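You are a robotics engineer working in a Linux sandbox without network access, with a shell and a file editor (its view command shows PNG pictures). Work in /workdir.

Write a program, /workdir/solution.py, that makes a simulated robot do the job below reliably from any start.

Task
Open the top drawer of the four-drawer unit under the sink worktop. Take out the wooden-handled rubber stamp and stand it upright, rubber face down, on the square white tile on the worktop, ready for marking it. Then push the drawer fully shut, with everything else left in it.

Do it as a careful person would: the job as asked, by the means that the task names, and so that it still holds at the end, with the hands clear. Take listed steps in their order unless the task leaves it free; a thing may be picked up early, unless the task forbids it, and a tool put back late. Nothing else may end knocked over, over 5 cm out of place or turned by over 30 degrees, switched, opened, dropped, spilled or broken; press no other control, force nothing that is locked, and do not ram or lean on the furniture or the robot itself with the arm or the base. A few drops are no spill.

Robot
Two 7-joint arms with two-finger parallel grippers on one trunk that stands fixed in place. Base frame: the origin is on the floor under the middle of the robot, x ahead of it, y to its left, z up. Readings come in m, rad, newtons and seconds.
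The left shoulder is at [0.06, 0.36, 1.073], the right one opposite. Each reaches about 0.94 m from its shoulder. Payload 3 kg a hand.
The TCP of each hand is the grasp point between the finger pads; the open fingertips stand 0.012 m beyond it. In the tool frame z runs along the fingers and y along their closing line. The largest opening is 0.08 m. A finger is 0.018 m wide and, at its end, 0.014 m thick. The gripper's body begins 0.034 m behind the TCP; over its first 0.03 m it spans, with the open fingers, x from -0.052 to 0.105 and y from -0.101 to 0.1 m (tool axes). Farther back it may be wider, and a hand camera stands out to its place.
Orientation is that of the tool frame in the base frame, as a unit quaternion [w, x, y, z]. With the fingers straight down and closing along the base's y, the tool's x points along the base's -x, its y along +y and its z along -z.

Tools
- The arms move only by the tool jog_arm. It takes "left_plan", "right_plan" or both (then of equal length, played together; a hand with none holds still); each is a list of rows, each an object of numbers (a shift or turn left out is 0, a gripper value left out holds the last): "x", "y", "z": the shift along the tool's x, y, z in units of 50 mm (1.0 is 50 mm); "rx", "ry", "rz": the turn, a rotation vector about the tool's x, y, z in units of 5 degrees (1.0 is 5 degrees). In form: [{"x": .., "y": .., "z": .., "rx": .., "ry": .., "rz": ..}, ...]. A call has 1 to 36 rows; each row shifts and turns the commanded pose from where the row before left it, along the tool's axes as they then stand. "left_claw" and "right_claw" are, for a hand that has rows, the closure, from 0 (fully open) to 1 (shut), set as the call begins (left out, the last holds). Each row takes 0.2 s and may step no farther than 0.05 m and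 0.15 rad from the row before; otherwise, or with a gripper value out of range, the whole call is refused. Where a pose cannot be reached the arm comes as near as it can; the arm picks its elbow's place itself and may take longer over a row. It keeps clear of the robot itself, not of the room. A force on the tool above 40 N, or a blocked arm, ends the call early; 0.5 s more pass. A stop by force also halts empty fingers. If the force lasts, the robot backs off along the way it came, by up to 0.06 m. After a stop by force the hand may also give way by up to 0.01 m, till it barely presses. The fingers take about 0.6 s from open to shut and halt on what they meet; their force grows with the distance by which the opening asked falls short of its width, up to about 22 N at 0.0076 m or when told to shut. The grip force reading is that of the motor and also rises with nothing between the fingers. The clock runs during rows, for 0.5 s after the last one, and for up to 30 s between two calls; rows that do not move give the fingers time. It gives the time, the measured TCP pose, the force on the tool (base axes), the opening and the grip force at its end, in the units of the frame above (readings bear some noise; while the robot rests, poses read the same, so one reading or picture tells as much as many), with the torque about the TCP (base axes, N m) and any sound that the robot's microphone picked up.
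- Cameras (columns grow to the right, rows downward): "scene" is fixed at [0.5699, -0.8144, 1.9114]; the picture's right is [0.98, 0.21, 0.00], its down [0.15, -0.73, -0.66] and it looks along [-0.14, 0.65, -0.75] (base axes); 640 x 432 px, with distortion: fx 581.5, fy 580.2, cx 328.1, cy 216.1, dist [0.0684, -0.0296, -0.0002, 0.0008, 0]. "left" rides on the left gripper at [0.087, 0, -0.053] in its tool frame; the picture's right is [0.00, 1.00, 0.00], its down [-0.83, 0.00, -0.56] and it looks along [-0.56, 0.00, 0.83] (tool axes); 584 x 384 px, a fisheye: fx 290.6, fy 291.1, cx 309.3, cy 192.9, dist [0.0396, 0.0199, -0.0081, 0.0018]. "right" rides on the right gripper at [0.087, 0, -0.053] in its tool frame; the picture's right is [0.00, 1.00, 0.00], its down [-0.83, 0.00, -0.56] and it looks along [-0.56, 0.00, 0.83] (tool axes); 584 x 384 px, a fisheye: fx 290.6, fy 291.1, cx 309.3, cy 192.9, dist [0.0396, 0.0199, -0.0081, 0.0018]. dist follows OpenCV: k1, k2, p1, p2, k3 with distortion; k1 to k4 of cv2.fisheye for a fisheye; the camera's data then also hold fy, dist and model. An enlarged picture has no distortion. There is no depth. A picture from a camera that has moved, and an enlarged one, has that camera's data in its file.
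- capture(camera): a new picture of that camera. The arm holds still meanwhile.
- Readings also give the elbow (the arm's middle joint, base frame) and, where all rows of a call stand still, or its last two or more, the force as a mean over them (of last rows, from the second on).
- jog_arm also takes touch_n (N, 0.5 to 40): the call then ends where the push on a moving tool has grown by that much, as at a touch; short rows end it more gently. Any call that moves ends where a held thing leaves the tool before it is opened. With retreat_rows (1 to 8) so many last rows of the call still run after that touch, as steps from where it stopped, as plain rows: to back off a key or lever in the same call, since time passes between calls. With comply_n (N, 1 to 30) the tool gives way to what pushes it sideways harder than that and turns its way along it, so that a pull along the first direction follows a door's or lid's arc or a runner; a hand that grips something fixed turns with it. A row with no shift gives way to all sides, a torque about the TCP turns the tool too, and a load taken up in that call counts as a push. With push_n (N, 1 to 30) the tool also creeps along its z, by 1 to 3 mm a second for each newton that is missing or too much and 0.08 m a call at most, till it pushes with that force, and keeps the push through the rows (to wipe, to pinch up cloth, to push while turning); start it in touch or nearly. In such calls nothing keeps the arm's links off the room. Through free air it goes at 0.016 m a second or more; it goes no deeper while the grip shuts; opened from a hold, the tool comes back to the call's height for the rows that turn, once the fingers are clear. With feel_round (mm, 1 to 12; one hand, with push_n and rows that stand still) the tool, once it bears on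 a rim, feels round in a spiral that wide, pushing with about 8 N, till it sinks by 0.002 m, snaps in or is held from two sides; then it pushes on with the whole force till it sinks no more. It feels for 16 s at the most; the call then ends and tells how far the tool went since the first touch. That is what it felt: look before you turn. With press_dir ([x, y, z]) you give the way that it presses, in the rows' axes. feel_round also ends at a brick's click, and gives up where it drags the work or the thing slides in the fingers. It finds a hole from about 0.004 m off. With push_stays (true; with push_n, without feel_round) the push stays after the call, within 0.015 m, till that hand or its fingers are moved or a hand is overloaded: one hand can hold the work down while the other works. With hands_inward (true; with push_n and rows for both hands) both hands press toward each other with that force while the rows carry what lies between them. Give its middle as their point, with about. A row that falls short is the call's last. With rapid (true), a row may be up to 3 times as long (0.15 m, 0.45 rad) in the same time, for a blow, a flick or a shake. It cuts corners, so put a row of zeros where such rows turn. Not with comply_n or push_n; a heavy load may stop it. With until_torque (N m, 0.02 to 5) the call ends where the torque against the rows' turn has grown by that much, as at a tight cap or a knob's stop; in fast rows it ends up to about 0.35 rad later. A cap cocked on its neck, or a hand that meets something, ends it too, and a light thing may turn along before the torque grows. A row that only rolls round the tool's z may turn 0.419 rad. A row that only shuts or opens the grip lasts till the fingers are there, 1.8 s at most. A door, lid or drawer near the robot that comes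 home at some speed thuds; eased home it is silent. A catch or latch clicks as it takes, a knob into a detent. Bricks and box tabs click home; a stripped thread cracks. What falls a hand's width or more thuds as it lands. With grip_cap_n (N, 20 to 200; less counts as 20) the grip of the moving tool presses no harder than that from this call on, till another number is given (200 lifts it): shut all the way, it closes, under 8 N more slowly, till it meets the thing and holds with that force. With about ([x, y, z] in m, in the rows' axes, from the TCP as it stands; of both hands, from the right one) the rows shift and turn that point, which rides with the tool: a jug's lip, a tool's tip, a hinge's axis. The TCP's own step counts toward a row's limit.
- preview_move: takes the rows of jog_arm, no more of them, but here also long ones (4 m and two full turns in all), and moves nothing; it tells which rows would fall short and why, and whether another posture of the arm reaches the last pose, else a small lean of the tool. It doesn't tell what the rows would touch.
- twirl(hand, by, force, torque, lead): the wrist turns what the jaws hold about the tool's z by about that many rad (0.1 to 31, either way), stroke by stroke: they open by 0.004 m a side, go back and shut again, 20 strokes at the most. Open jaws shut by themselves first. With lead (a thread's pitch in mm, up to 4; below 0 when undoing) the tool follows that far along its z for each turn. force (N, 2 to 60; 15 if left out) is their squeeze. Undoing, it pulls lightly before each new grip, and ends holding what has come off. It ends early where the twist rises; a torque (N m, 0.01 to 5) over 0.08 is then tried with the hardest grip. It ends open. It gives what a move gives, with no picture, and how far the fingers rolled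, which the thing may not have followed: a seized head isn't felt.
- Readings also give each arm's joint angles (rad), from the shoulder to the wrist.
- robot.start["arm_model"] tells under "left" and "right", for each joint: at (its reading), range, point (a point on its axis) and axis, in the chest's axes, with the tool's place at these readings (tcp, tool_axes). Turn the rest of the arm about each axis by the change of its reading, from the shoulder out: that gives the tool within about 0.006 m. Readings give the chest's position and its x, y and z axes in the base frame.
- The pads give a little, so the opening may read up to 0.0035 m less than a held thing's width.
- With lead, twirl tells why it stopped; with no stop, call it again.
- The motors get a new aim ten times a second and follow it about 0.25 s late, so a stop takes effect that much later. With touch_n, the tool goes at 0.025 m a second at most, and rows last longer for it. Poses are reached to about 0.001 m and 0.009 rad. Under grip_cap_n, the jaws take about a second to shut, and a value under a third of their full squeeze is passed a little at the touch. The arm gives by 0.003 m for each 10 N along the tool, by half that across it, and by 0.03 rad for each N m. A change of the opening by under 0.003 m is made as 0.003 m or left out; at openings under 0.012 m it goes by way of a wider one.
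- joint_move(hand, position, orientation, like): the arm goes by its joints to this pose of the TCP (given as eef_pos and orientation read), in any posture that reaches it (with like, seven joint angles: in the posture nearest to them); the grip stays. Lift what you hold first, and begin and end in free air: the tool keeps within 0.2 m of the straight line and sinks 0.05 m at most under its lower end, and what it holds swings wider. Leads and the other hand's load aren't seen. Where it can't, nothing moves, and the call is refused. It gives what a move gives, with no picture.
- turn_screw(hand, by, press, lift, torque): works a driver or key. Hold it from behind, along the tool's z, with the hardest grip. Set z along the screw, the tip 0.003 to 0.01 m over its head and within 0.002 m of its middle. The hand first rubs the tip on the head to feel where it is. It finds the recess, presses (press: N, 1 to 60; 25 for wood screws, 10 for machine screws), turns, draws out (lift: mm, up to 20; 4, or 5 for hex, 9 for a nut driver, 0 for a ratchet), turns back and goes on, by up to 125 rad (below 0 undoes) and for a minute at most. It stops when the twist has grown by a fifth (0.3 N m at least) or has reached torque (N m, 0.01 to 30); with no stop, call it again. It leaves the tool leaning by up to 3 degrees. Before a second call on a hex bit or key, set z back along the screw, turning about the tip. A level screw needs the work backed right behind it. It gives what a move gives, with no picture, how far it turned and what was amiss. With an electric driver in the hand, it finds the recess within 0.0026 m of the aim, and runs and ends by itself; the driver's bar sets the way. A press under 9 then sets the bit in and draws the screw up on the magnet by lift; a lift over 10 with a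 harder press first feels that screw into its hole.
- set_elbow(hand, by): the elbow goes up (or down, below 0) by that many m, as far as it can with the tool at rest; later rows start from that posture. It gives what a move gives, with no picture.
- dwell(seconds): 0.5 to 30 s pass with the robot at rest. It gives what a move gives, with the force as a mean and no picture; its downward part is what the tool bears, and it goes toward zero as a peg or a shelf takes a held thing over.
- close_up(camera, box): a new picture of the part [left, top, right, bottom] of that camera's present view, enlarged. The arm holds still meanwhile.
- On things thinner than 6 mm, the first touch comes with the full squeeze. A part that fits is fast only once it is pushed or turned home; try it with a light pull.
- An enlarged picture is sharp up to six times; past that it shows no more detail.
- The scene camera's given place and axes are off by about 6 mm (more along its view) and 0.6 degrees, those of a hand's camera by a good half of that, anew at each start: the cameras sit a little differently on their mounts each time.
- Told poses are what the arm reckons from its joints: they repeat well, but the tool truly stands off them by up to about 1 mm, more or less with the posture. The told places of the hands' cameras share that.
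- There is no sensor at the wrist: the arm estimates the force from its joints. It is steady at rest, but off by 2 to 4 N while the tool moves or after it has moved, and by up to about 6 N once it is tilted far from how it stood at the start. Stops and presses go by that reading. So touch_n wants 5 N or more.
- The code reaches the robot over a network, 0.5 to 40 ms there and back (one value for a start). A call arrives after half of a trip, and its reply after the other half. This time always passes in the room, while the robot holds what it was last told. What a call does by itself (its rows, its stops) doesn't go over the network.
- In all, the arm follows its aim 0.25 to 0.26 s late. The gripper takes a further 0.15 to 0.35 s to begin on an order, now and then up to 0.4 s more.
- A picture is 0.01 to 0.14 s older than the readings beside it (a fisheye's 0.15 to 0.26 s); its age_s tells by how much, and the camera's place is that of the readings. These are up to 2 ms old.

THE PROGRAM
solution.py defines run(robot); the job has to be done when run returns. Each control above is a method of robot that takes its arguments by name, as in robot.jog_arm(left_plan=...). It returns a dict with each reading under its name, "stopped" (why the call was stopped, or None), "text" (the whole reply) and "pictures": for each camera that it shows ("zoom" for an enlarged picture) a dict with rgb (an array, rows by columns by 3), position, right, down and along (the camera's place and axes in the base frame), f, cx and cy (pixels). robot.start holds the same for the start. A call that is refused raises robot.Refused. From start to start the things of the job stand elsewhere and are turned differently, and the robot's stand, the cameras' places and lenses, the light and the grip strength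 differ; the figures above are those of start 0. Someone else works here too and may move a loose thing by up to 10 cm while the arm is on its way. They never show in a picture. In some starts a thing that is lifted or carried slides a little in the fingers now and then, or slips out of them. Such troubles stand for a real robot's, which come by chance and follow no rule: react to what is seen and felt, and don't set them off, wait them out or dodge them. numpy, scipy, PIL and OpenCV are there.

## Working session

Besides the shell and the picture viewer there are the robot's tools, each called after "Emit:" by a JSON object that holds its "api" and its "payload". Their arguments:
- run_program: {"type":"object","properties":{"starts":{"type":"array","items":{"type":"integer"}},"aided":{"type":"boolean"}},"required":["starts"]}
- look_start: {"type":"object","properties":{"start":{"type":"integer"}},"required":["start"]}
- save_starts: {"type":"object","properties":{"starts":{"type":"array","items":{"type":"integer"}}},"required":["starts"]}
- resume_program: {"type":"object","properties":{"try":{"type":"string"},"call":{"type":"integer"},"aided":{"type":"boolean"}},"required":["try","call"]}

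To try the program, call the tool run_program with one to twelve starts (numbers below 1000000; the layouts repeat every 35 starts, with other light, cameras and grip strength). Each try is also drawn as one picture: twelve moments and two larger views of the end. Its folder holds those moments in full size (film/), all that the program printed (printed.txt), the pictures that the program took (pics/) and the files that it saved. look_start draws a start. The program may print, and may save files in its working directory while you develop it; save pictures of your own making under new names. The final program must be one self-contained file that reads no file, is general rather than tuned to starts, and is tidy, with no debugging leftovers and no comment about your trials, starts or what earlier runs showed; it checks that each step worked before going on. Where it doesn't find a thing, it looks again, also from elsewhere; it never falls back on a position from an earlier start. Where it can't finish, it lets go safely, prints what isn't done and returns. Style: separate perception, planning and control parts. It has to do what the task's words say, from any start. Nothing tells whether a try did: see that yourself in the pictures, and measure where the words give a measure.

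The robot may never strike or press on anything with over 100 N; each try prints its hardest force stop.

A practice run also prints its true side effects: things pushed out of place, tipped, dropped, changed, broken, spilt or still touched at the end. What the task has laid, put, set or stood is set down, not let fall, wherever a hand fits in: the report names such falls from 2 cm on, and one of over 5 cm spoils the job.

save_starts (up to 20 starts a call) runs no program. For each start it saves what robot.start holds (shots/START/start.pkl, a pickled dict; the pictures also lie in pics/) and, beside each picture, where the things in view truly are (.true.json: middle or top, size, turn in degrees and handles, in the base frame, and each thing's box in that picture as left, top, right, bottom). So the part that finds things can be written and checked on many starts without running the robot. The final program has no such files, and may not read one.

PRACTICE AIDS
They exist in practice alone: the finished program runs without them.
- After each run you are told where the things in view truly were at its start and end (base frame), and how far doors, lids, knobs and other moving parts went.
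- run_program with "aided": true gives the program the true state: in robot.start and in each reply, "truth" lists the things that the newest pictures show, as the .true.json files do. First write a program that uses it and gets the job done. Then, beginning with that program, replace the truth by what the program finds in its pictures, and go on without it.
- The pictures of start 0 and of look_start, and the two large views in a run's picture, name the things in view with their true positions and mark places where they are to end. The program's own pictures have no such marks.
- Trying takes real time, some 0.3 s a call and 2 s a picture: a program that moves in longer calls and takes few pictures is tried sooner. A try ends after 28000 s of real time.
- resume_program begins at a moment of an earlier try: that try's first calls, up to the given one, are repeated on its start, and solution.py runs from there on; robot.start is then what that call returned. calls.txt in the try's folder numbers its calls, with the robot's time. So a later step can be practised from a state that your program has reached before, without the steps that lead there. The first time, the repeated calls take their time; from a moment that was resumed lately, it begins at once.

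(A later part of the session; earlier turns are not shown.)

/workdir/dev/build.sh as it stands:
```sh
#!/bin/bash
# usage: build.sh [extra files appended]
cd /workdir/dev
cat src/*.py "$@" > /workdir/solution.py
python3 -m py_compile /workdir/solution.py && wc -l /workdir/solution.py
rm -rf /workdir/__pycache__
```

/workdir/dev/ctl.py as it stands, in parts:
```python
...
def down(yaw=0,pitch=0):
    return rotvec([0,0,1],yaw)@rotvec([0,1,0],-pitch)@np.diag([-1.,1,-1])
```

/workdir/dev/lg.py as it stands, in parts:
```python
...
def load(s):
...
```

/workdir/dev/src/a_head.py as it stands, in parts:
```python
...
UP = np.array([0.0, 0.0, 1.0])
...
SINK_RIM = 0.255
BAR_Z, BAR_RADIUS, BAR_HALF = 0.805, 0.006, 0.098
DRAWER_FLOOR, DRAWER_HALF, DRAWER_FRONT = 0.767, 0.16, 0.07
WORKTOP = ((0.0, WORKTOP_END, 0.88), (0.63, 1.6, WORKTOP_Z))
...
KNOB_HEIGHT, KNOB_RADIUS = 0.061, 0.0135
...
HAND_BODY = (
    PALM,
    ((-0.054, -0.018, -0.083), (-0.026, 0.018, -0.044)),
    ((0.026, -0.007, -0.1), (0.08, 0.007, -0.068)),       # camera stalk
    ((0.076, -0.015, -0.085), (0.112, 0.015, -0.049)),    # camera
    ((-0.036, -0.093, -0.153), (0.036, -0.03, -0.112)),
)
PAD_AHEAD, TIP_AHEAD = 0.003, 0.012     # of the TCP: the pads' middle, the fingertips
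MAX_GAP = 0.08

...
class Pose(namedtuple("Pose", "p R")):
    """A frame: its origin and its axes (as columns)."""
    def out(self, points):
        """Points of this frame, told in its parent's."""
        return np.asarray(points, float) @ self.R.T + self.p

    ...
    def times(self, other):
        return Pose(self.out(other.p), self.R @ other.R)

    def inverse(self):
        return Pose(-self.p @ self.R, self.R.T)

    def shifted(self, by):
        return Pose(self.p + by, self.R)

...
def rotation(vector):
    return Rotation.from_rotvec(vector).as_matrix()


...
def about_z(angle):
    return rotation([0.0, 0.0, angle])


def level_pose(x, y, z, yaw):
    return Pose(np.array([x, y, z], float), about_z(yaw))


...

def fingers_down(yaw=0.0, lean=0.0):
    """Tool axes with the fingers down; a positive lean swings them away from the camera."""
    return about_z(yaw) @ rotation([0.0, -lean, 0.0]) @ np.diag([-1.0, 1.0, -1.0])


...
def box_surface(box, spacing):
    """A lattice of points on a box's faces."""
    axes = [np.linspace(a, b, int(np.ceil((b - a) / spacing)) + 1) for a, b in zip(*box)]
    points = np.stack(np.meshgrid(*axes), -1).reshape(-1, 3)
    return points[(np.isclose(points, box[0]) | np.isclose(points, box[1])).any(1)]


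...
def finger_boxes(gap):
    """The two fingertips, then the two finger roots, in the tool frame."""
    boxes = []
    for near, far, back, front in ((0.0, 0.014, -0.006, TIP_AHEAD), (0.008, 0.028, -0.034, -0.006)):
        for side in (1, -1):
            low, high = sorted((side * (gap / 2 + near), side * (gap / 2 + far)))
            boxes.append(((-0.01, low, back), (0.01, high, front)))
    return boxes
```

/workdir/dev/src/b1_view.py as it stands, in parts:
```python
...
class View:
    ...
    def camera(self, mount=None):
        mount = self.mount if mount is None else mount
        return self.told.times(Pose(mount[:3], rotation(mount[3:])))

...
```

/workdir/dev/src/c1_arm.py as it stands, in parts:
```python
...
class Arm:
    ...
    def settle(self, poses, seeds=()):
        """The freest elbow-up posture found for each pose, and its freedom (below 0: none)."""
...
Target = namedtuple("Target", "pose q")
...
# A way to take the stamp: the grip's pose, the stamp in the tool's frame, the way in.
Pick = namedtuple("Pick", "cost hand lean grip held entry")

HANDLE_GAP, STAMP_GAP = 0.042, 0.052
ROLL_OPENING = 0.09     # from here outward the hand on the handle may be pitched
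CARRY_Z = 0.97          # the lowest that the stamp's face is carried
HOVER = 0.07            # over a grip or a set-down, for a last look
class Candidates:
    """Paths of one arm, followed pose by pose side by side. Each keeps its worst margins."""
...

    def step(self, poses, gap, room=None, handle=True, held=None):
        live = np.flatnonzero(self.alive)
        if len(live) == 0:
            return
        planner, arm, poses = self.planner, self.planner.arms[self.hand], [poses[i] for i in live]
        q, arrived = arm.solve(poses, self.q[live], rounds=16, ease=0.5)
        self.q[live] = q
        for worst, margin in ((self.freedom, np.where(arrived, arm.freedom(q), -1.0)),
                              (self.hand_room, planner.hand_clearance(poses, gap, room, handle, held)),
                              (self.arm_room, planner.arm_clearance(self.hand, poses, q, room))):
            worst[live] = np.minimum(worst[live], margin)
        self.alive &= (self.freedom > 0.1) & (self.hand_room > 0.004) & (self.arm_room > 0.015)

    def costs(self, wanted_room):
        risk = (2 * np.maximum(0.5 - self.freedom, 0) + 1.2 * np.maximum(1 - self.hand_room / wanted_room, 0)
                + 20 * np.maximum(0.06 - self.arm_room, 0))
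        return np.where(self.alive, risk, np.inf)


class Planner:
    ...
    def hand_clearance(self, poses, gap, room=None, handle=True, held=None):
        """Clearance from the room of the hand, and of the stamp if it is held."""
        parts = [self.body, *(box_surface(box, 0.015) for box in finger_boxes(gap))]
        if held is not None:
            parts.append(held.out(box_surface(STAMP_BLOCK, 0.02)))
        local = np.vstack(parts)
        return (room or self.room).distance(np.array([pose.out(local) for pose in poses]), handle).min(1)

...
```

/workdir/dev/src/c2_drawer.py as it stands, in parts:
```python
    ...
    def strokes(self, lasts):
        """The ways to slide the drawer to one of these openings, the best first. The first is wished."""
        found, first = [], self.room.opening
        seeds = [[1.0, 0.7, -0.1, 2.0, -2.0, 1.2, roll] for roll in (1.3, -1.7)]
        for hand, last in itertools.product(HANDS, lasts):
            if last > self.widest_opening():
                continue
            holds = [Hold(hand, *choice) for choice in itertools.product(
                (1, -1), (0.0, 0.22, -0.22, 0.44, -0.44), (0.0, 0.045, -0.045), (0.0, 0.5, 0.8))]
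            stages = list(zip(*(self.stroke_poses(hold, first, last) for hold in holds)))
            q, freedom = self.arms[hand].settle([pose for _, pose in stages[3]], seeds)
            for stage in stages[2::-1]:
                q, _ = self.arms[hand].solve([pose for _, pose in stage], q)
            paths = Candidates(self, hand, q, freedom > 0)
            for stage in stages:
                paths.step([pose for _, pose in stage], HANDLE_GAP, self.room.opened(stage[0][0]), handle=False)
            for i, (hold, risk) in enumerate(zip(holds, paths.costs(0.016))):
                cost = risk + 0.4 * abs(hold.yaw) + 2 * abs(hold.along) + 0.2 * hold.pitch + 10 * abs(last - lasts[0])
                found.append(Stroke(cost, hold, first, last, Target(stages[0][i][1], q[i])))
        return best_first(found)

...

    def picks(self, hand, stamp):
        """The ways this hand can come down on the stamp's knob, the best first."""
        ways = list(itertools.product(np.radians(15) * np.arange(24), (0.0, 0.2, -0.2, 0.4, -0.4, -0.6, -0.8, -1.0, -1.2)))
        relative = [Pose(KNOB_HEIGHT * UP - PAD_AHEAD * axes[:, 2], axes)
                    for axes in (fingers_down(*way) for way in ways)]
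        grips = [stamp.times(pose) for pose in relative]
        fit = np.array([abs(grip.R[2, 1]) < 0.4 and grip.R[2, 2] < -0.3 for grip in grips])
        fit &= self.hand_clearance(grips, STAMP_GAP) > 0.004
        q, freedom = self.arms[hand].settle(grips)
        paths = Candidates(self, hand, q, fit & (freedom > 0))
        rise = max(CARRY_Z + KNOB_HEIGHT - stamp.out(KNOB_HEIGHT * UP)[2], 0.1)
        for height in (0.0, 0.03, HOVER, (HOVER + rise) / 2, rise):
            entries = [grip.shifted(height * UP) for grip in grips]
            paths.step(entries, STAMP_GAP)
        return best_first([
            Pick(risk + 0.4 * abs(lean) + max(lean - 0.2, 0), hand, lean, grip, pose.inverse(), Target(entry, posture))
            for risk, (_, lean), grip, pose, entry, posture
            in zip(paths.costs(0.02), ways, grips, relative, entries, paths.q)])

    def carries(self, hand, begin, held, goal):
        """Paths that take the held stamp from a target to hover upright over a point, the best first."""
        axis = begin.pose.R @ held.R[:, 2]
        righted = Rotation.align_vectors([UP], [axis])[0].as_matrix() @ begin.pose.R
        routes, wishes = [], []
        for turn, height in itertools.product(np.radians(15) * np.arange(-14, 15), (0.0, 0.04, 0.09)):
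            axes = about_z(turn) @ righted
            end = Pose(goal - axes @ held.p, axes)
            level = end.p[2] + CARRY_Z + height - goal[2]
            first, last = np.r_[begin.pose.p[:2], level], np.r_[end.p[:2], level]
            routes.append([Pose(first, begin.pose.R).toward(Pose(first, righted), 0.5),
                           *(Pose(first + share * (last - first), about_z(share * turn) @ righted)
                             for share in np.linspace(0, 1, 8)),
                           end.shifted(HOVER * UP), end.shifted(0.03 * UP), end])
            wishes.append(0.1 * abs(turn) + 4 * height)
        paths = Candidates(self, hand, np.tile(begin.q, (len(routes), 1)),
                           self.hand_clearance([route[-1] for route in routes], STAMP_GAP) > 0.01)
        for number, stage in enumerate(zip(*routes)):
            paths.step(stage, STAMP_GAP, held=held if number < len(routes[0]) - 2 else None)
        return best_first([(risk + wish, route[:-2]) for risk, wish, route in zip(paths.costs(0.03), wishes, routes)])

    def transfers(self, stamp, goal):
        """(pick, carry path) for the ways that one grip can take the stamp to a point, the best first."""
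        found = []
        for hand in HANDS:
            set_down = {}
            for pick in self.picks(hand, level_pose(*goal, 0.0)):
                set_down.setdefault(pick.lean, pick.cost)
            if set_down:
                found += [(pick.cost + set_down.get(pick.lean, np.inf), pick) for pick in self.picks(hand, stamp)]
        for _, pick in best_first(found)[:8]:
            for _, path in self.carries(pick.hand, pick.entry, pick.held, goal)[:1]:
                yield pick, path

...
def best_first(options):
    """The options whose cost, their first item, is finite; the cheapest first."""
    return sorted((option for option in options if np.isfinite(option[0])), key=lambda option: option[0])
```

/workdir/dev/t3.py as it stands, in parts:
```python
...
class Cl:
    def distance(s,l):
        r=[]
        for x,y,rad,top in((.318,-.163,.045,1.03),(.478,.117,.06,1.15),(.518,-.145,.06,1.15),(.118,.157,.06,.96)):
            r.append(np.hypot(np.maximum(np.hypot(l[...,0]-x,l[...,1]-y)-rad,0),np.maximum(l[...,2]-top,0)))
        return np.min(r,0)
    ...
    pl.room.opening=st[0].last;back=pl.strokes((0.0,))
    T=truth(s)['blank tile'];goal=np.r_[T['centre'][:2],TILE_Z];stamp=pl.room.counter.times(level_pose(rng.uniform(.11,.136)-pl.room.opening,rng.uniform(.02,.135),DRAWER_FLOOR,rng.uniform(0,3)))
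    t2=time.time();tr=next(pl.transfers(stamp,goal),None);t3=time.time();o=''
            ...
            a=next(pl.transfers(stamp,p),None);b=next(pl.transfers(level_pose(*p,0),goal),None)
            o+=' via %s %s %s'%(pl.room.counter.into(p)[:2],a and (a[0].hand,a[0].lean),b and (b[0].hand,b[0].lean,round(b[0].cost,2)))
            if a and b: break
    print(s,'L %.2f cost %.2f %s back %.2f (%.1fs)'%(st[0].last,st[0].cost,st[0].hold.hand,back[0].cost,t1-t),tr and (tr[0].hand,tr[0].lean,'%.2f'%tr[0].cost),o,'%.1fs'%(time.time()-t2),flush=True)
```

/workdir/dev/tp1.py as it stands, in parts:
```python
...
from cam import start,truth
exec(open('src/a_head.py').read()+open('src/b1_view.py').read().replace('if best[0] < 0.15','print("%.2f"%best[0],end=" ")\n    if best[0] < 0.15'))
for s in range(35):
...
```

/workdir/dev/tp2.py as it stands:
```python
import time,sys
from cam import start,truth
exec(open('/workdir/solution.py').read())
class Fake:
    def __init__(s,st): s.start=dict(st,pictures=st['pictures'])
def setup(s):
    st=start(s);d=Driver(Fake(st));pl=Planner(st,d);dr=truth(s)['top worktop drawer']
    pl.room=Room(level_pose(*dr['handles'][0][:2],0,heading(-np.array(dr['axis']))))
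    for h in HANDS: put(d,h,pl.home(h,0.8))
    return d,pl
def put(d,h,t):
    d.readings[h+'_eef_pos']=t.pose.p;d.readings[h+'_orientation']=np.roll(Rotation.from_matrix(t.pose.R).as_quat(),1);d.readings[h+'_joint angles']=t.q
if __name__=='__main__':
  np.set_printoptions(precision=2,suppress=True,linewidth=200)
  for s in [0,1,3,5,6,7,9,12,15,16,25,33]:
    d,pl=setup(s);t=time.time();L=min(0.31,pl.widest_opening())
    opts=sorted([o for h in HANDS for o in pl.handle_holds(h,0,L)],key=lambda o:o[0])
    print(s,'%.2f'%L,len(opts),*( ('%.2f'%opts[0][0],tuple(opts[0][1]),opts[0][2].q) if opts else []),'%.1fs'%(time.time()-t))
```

View /tmp/m.png

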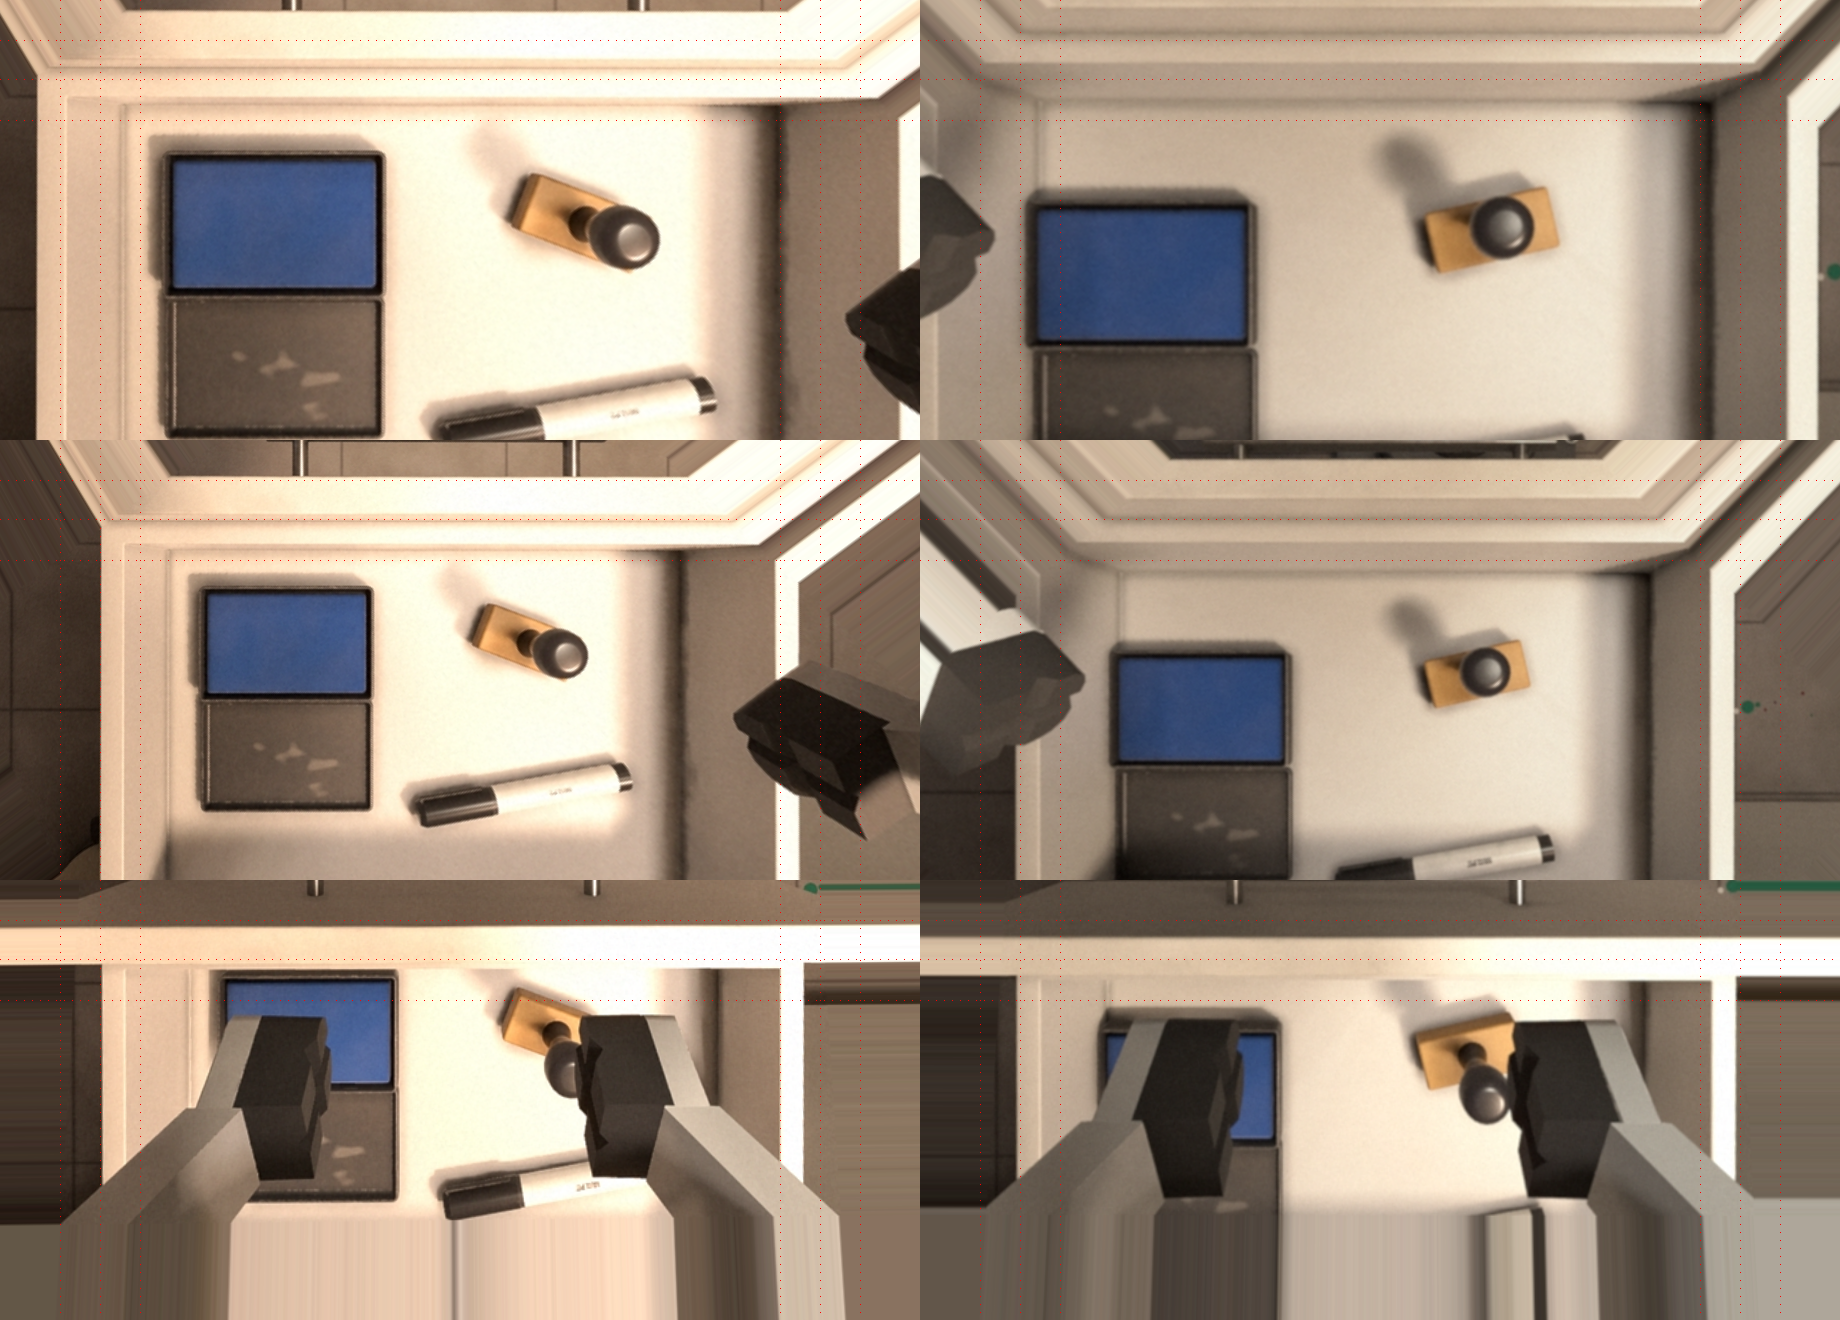

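```bash
cd /workdir/dev && python3 - <<'EOF'
p='src/a_head.py';s=open(p).read()
s=s.replace("0.767, 0.16, 0.07","0.767, 0.167, 0.07").replace("0.172","0.18").replace("0.006, 0.098","0.006, 0.1")
s=s.replace('''    """The two fingertips, then the two finger roots, in the tool frame."""
    boxes = []
    for near, far, back, front in ((0.0, 0.014, -0.006, TIP_AHEAD), (0.008, 0.028, -0.034, -0.006)):
        for side in (1, -1):
            low, high = sorted((side * (gap / 2 + near), side * (gap / 2 + far)))
            boxes.append(((-0.01, low, back), (0.01, high, front)))
    return boxes
''','''    """Boxes that cover the two fingers, in the tool frame."""
    boxes = []
    for (near, far, back, front), side in itertools.product(FINGER, (1, -1)):
        low, high = sorted((side * (gap / 2 + near), side * (gap / 2 + far)))
        boxes.append(((-0.01, low, back), (0.01, high, front)))
    return boxes
''')
s=s.replace('''PAD_AHEAD, TIP_AHEAD = 0.003, 0.012     # of the TCP: the pads' middle, the fingertips
''','''# A finger from tip to root: how far out from the pad's face, and from where to where along z.
FINGER = ((0.0, 0.014, -0.006, 0.012), (0.006, 0.021, -0.016, -0.006), (0.01, 0.028, -0.034, -0.016))
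PAD_AHEAD = 0.003       # the pads' middle, beyond the TCP
''')
s=s.replace('''def fingers_down(yaw=0.0, lean=0.0):
    """Tool axes with the fingers down; a positive lean swings them away from the camera."""
    return about_z(yaw) @ rotation([0.0, -lean, 0.0]) @ np.diag([-1.0, 1.0, -1.0])''','''def fingers_down(yaw=0.0, lean=0.0, cant=0.0):
    """Tool axes with the fingers down. A positive lean swings them away from the camera; a cant lifts one."""
    return about_z(yaw) @ rotation([cant, 0.0, 0.0]) @ rotation([0.0, -lean, 0.0]) @ np.diag([-1.0, 1.0, -1.0])''')
open(p,'w').write(s)
p='src/c1_arm.py';s=open(p).read()
s=s.replace("HANDLE_GAP, STAMP_GAP = 0.042, 0.052\n","READY_GAP = 0.042       # the fingers' opening round the handle or the knob\n").replace('"cost hand lean grip held entry"','"cost hand tilt grip held entry"')
s=s.replace('''    def step(self, poses, gap, room=None, handle=True, held=None):''','''    def step(self, poses, room=None, handle=True, held=None):''').replace("planner.hand_clearance(poses, gap, room, handle, held)","planner.hand_clearance(poses, READY_GAP, room, handle, held)")
open(p,'w').write(s)
p='src/c2_drawer.py';s=open(p).read()
a=s.index('    def picks(');b=s.index('    def carries(')
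s=s[:a]+'''    def picks(self, hand, stamp):
        """The ways this hand can come down on the stamp's knob, the best first."""
        tilts = [*((lean, 0.0) for lean in (0.0, 0.2, -0.2, 0.4, -0.4, -0.6, -0.8, -1.0, -1.2)),
                 *itertools.product((0.0, 0.25, -0.25), (0.25, -0.25))]
        ways = []
        for spin, tilt in itertools.product(np.radians(15) * np.arange(24), tilts):
            axes = fingers_down(spin, *tilt)
            relative = Pose(KNOB_HEIGHT * UP - PAD_AHEAD * axes[:, 2], axes)
            grip = stamp.times(relative)
            if abs(grip.R[2, 1]) < 0.4 and grip.R[2, 2] < -0.3:
                ways.append((tilt, grip, relative.inverse()))
        ways = list(itertools.compress(ways, self.hand_clearance([way[1] for way in ways], READY_GAP) > 0.004))
        if not ways:
            return []
        q, freedom = self.arms[hand].settle([way[1] for way in ways])
        paths = Candidates(self, hand, q, freedom > 0)
        rise = max(CARRY_Z + KNOB_HEIGHT - stamp.out(KNOB_HEIGHT * UP)[2], 0.1)
        for height in (0.0, 0.03, HOVER, (HOVER + rise) / 2, rise):
            entries = [way[1].shifted(height * UP) for way in ways]
            paths.step(entries)
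        return best_first(
            Pick(risk + 0.4 * abs(lean) + max(lean - 0.2, 0) + 1.5 * abs(cant), hand, (lean, cant), grip, held,
                 Target(entry, posture))
            for risk, ((lean, cant), grip, held), entry, posture in zip(paths.costs(0.02), ways, entries, paths.q))

'''+s[b:]
s=s.replace("paths.step([pose for _, pose in stage], HANDLE_GAP, ","paths.step([pose for _, pose in stage], ").replace("paths.step(stage, STAMP_GAP, ","paths.step(stage, ").replace("STAMP_GAP","READY_GAP").replace("pick.lean","pick.tilt")
open(p,'w').write(s)
p='t3.py';s=open(p).read()
s=s.replace(".lean",".tilt").replace("stamp=pl.room.counter.times(level_pose(rng.uniform(.11,.136)-pl.room.opening,rng.uniform(.02,.135),DRAWER_FLOOR,rng.uniform(0,3)))","X,Y,W=pickle.load(open('stamps.pkl','rb')).get(s,(rng.uniform(.107,.136),rng.uniform(.1,.14),rng.uniform(0,3)));stamp=pl.room.counter.times(level_pose(X-pl.room.opening,Y,DRAWER_FLOOR,W))").replace("print(s,'L","print(s,'%.3f %.3f'%(X,Y),'L").replace("[:3]:","[:1]:").replace("round(b[0].cost,2)","'%.2f'%b[0].cost").replace("a and (a[0].hand,a[0].tilt)","a and (a[0].hand,a[0].tilt,'%.2f'%a[0].cost)")
open(p,'w').write(s)
EOF
./build.sh; (python3 t3.py $(seq 0 17) > /tmp/a.txt 2>&1 & python3 t3.py $(seq 18 34) > /tmp/b.txt 2>&1; wait; cat /tmp/a.txt /tmp/b.txt)
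```

```text
1167 /workdir/solution.py
0 0.126 0.090 L 0.22 cost 0.98 left back 0.18 (5.7s) ('left', (0.0, 0.0), '0.72')  4.2s
1 0.111 0.140 L 0.30 cost 0.32 right back 0.32 (5.3s) None  via [ 0.08 -0.02] None ('right', (-0.6, 0.0), '0.24') 6.8s
2 0.134 0.086 L 0.26 cost 1.14 right back 0.74 (5.9s) ('right', (0.0, 0.0), '0.31')  3.3s
3 0.107 0.118 L 0.26 cost 1.76 left back 1.35 (3.6s) ('right', (-0.25, 0.25), '1.17')  3.6s
4 0.132 0.101 L 0.30 cost 0.80 right back 0.80 (5.7s) ('right', (0.2, 0.0), '0.43')  2.7s
5 0.114 0.132 L 0.22 cost 0.89 right back 0.09 (5.1s) None  via [ 0.08 -0.06] None ('right', (0.0, 0.0), '0.00') 9.2s
6 0.126 0.037 L 0.22 cost 1.65 right back 0.85 (5.9s) None  via [ 0.08 -0.04] ('right', (-0.2, 0.0), '0.47') ('left', (-0.6, 0.0), '0.24') 11.7s
7 0.133 0.124 L 0.30 cost 1.50 left back 1.50 (5.1s) ('right', (0.0, 0.25), '0.78')  3.6s
8 0.118 0.134 L 0.22 cost 1.22 left back 0.42 (6.0s) None  via [ 0.08 -0.04] None ('right', (-0.8, 0.0), '0.32') 9.5s
9 0.127 0.063 L 0.30 cost 0.15 right back 0.15 (5.4s) ('right', (0.4, 0.0), '0.65')  2.9s
10 0.112 0.020 L 0.22 cost 1.65 right back 0.85 (5.5s) ('right', (-0.2, 0.0), '0.26')  4.4s
11 0.109 0.039 L 0.30 cost 0.80 right back 0.80 (5.7s) ('right', (-0.2, 0.0), '0.08')  4.2s
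12 0.119 0.030 L 0.26 cost 0.64 left back 0.24 (4.7s) ('left', (-0.2, 0.0), '0.08')  3.3s
13 0.117 0.123 L 0.22 cost 1.22 left back 0.42 (5.6s) None  via [ 0.08 -0.04] ('right', (-0.25, 0.25), '1.72') ('right', (-0.8, 0.0), '0.32') 9.9s
14 0.124 0.114 L 0.22 cost 1.22 left back 0.42 (6.0s) ('left', (-0.25, 0.25), '1.23')  2.6s
15 0.133 0.060 L 0.30 cost 0.25 left back 0.25 (5.7s) ('left', (0.0, 0.0), '0.00')  4.2s
16 0.134 0.031 L 0.30 cost 0.80 left back 0.80 (5.1s) None  via [ 0.08 -0.04] ('right', (0.0, 0.0), '0.04') ('right', (-0.8, 0.0), '0.32') 9.4s
17 0.114 0.135 L 0.22 cost 1.65 right back 0.85 (6.0s) None  via [ 0.08 -0.04] None ('left', (-0.6, 0.0), '0.24') 10.8s
18 0.133 0.057 L 0.30 cost 0.71 left back 0.71 (5.7s) None  via [ 0.08 -0.04] ('right', (0.0, 0.0), '0.00') ('right', (-1.0, 0.0), '0.40') 9.6s
19 0.107 0.133 L 0.22 cost 1.65 right back 0.85 (5.5s) None  via [0.08 0.04] None ('right', (0.0, 0.0), '0.00') 14.2s
20 0.125 0.129 L 0.30 cost 0.23 left back 0.23 (5.8s) ('right', (0.0, 0.25), '0.98')  3.6s
21 0.134 0.133 L 0.22 cost 1.22 left back 0.42 (5.5s) None  via [ 0.08 -0.06] None ('right', (-0.6, 0.0), '0.24') 9.8s
22 0.132 0.101 L 0.30 cost 0.71 left back 0.71 (5.4s) ('right', (-0.4, 0.0), '0.94')  3.2s
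23 0.112 0.135 L 0.30 cost 0.23 right back 0.23 (5.8s) ('right', (-0.25, 0.25), '1.68')  2.1s
24 0.116 0.117 L 0.22 cost 1.65 right back 0.85 (5.4s) ('right', (-0.25, 0.25), '1.36')  4.6s
25 0.111 0.127 L 0.30 cost 0.15 left back 0.15 (5.7s) ('right', (-0.25, 0.25), '1.35')  2.6s
26 0.125 0.115 L 0.30 cost 0.80 right back 0.80 (5.9s) ('right', (-0.2, 0.0), '0.94')  4.1s
27 0.135 0.127 L 0.30 cost 0.15 right back 0.15 (5.8s) ('right', (0.25, 0.25), '1.23')  2.4s
28 0.127 0.116 L 0.22 cost 1.22 left back 0.42 (5.5s) ('right', (-0.2, 0.0), '1.36')  3.0s
29 0.128 0.121 L 0.30 cost 0.23 left back 0.23 (5.2s) ('right', (0.0, 0.25), '0.84')  3.0s
30 0.121 0.136 L 0.26 cost 1.14 right back 0.74 (5.9s) ('right', (0.0, 0.25), '1.00')  2.6s
31 0.117 0.123 L 0.22 cost 1.22 left back 0.42 (6.1s) ('left', (-0.25, 0.25), '1.72')  2.7s
32 0.124 0.114 L 0.30 cost 0.15 right back 0.15 (5.6s) ('left', (-0.4, 0.0), '0.94')  2.8s
33 0.133 0.109 L 0.30 cost 0.15 left back 0.15 (4.4s) ('left', (0.2, 0.0), '0.61')  3.5s
34 0.109 0.133 L 0.30 cost 0.23 left back 0.23 (5.9s) None  via [ 0.08 -0.04] None ('left', (-0.8, 0.0), '0.32') 6.2s
```

```bash
cd /workdir/dev && cat > t13.py <<'EOF'
from t3 import *
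d,pl=setup(1);pl.room.clutter=Cl();C=pl.room.counter
for X,Y in((.111,.14),(.114,.132),(.118,.134),(.107,.118)):
 for L in (.22,.26,.30):
  pl.room.opening=L;stamp=C.times(level_pose(X-L,Y,DRAWER_FLOOR,0));o=[]
  for up,gap in((0,.042),(0.003,.038)):
    ways=[(s,l,c) for s in np.radians(np.arange(0,360,10)) for l in(-.5,-.25,0,.25,.5) for c in(-.45,-.3,-.15,0,.15,.3,.45)]
    G=[stamp.times(Pose((KNOB_HEIGHT+up)*UP-PAD_AHEAD*a[:,2],a)) for a in(fingers_down(*w) for w in ways)]
    c=pl.hand_clearance(G,gap);I=np.argsort(-c)[:40]
    c2=np.min([pl.hand_clearance([G[i].shifted(h*UP) for i in I],gap) for h in(0,.02,.04,.07)],0);i=I[c2.argmax()]
    o.append('%.1f mm spin %.0f lean %.2f cant %.2f'%(c2.max()*1000,np.degrees(ways[i][0]),*ways[i][1:]))
  print(X,Y,L,*o,sep=' | ')
EOF
python3 t13.py
```

```text
0.111 | 0.14 | 0.22 | -1.9 mm spin 90 lean -0.25 cant 0.00 | 0.1 mm spin 240 lean -0.50 cant -0.45
0.111 | 0.14 | 0.26 | 4.6 mm spin 90 lean 0.25 cant 0.45 | 6.0 mm spin 90 lean 0.25 cant 0.30
0.111 | 0.14 | 0.3 | 4.8 mm spin 250 lean 0.25 cant -0.45 | 6.4 mm spin 250 lean 0.25 cant -0.45
0.114 | 0.132 | 0.22 | 1.2 mm spin 230 lean 0.00 cant -0.15 | 3.4 mm spin 230 lean -0.25 cant -0.30
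0.114 | 0.132 | 0.26 | 8.3 mm spin 240 lean 0.00 cant -0.45 | 9.5 mm spin 240 lean 0.00 cant -0.45
0.114 | 0.132 | 0.3 | 8.6 mm spin 270 lean 0.00 cant -0.45 | 10.1 mm spin 280 lean -0.50 cant -0.45
0.118 | 0.134 | 0.22 | 1.8 mm spin 230 lean -0.50 cant -0.45 | 2.9 mm spin 230 lean -0.50 cant -0.45
0.118 | 0.134 | 0.26 | 9.6 mm spin 70 lean 0.00 cant 0.30 | 9.6 mm spin 250 lean 0.00 cant -0.30
0.118 | 0.134 | 0.3 | 11.6 mm spin 90 lean 0.25 cant 0.45 | 13.4 mm spin 90 lean 0.25 cant 0.45
0.107 | 0.118 | 0.22 | 12.7 mm spin 350 lean -0.50 cant 0.30 | 14.4 mm spin 0 lean -0.25 cant 0.45
0.107 | 0.118 | 0.26 | 12.7 mm spin 350 lean -0.50 cant 0.30 | 14.4 mm spin 0 lean -0.25 cant 0.45
0.107 | 0.118 | 0.3 | 12.7 mm spin 350 lean -0.50 cant 0.30 | 14.4 mm spin 0 lean -0.25 cant 0.45
```

```bash
cd /workdir/dev && cat > t13.py <<'EOF'
from t3 import *
d,pl=setup(1);pl.room.clutter=Cl();C=pl.room.counter
def parts(g,gap):
    return [(n,round(1000*float(pl.room.distance(g.out(box_surface(b,0.004))).min()),1)) for n,b in zip('palm bump stalk cam plug t t m m r r'.split(),(*HAND_BODY,*finger_boxes(gap)))]
for X,Y in((.111,.14),(.114,.132)):
 for L in (.22,.26,.30):
  pl.room.opening=L;stamp=C.times(level_pose(X-L,Y,DRAWER_FLOOR,0));gap=.04
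  def G(w): a=fingers_down(*w);return stamp.times(Pose((KNOB_HEIGHT+.002)*UP-PAD_AHEAD*a[:,2],a))
  def f(w): return -pl.hand_clearance([G(w).shifted(h*UP) for h in(0,.03,.07)],gap).min()+0.1*max(abs(w[2])-.5,0)+0.1*max(abs(w[1])-.8,0)
  ways=[(s,l,c) for s in np.radians(np.arange(0,360,15)) for l in(-.6,-.3,0,.3,.6) for c in(-.4,-.2,0,.2,.4)]
  I=np.argsort(-pl.hand_clearance([G(w) for w in ways],gap))[:8]
  r=min((optimize.minimize(f,ways[i],method='Nelder-Mead',options=dict(maxfev=120,initial_simplex=np.array(ways[i])+np.r_[[[0,0,0]],np.eye(3)*.1])) for i in I),key=lambda r:r.fun)
  print(X,Y,L,'%.1f'%(-1000*r.fun),np.degrees(r.x),[p for p in parts(G(r.x),gap) if p[1]<15])
EOF
python3 t13.py
```

```text
0.111 0.14 0.22 0.6 [240.59  -4.53  -8.53] [('palm', -0.1), ('t', 0.6), ('m', 0.7), ('r', 8.4)]
0.111 0.14 0.26 6.0 [270.    -7.37 -25.91] [('palm', 6.0), ('t', 6.0), ('m', 12.3)]
0.111 0.14 0.3 6.2 [247.54  16.51 -28.65] [('palm', 5.0), ('t', 6.1), ('m', 8.1), ('r', 14.2)]
0.114 0.132 0.22 4.5 [231.36 -18.79 -23.14] [('palm', 4.5), ('bump', 10.0), ('cam', 12.6), ('t', 4.5), ('m', 10.4)]
0.114 0.132 0.26 9.4 [243.68 -21.06 -28.65] [('palm', 9.1), ('t', 9.4), ('m', 12.1)]
0.114 0.132 0.3 10.2 [237.68  23.74 -28.65] [('palm', 9.8), ('t', 9.9), ('m', 10.2)]
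```

```bash
cd /workdir; ls; ls dev dev/src; wc -l dev/src/*; cat dev/build.sh
```

```text
dev
pics
runs
shots
solution.py
start0
summ.py
dev:
build.sh
cam.py
camc.py
ctl.py
e1.py
e2.py
e3.py
e4.py
e5.py
e6.py
e6b.py
kin.py
lg.py
mont.py
src
stamps.pkl
t1.py
t10.py
t11.py
t12.py
t13.py
t14.py
t15.py
t2.py
t3.py
t4.py
t5.py
t6.py
t7.py
t8.py
t9.py
tp1.py
tp2.py

dev/src:
a_head.py
b1_view.py
b2_counter.py
b3_things.py
b4_stamp.py
c1_arm.py
c2_drawer.py
d1_driver.py
  172 dev/src/a_head.py
  148 dev/src/b1_view.py
   59 dev/src/b2_counter.py
   99 dev/src/b3_things.py
  151 dev/src/b4_stamp.py
  283 dev/src/c1_arm.py
  140 dev/src/c2_drawer.py
  115 dev/src/d1_driver.py
 1167 total
#!/bin/bash
# usage: build.sh [extra files appended]
cd /workdir/dev
cat src/*.py "$@" > /workdir/solution.py
python3 -m py_compile /workdir/solution.py && wc -l /workdir/solution.py
rm -rf /workdir/__pycache__
```

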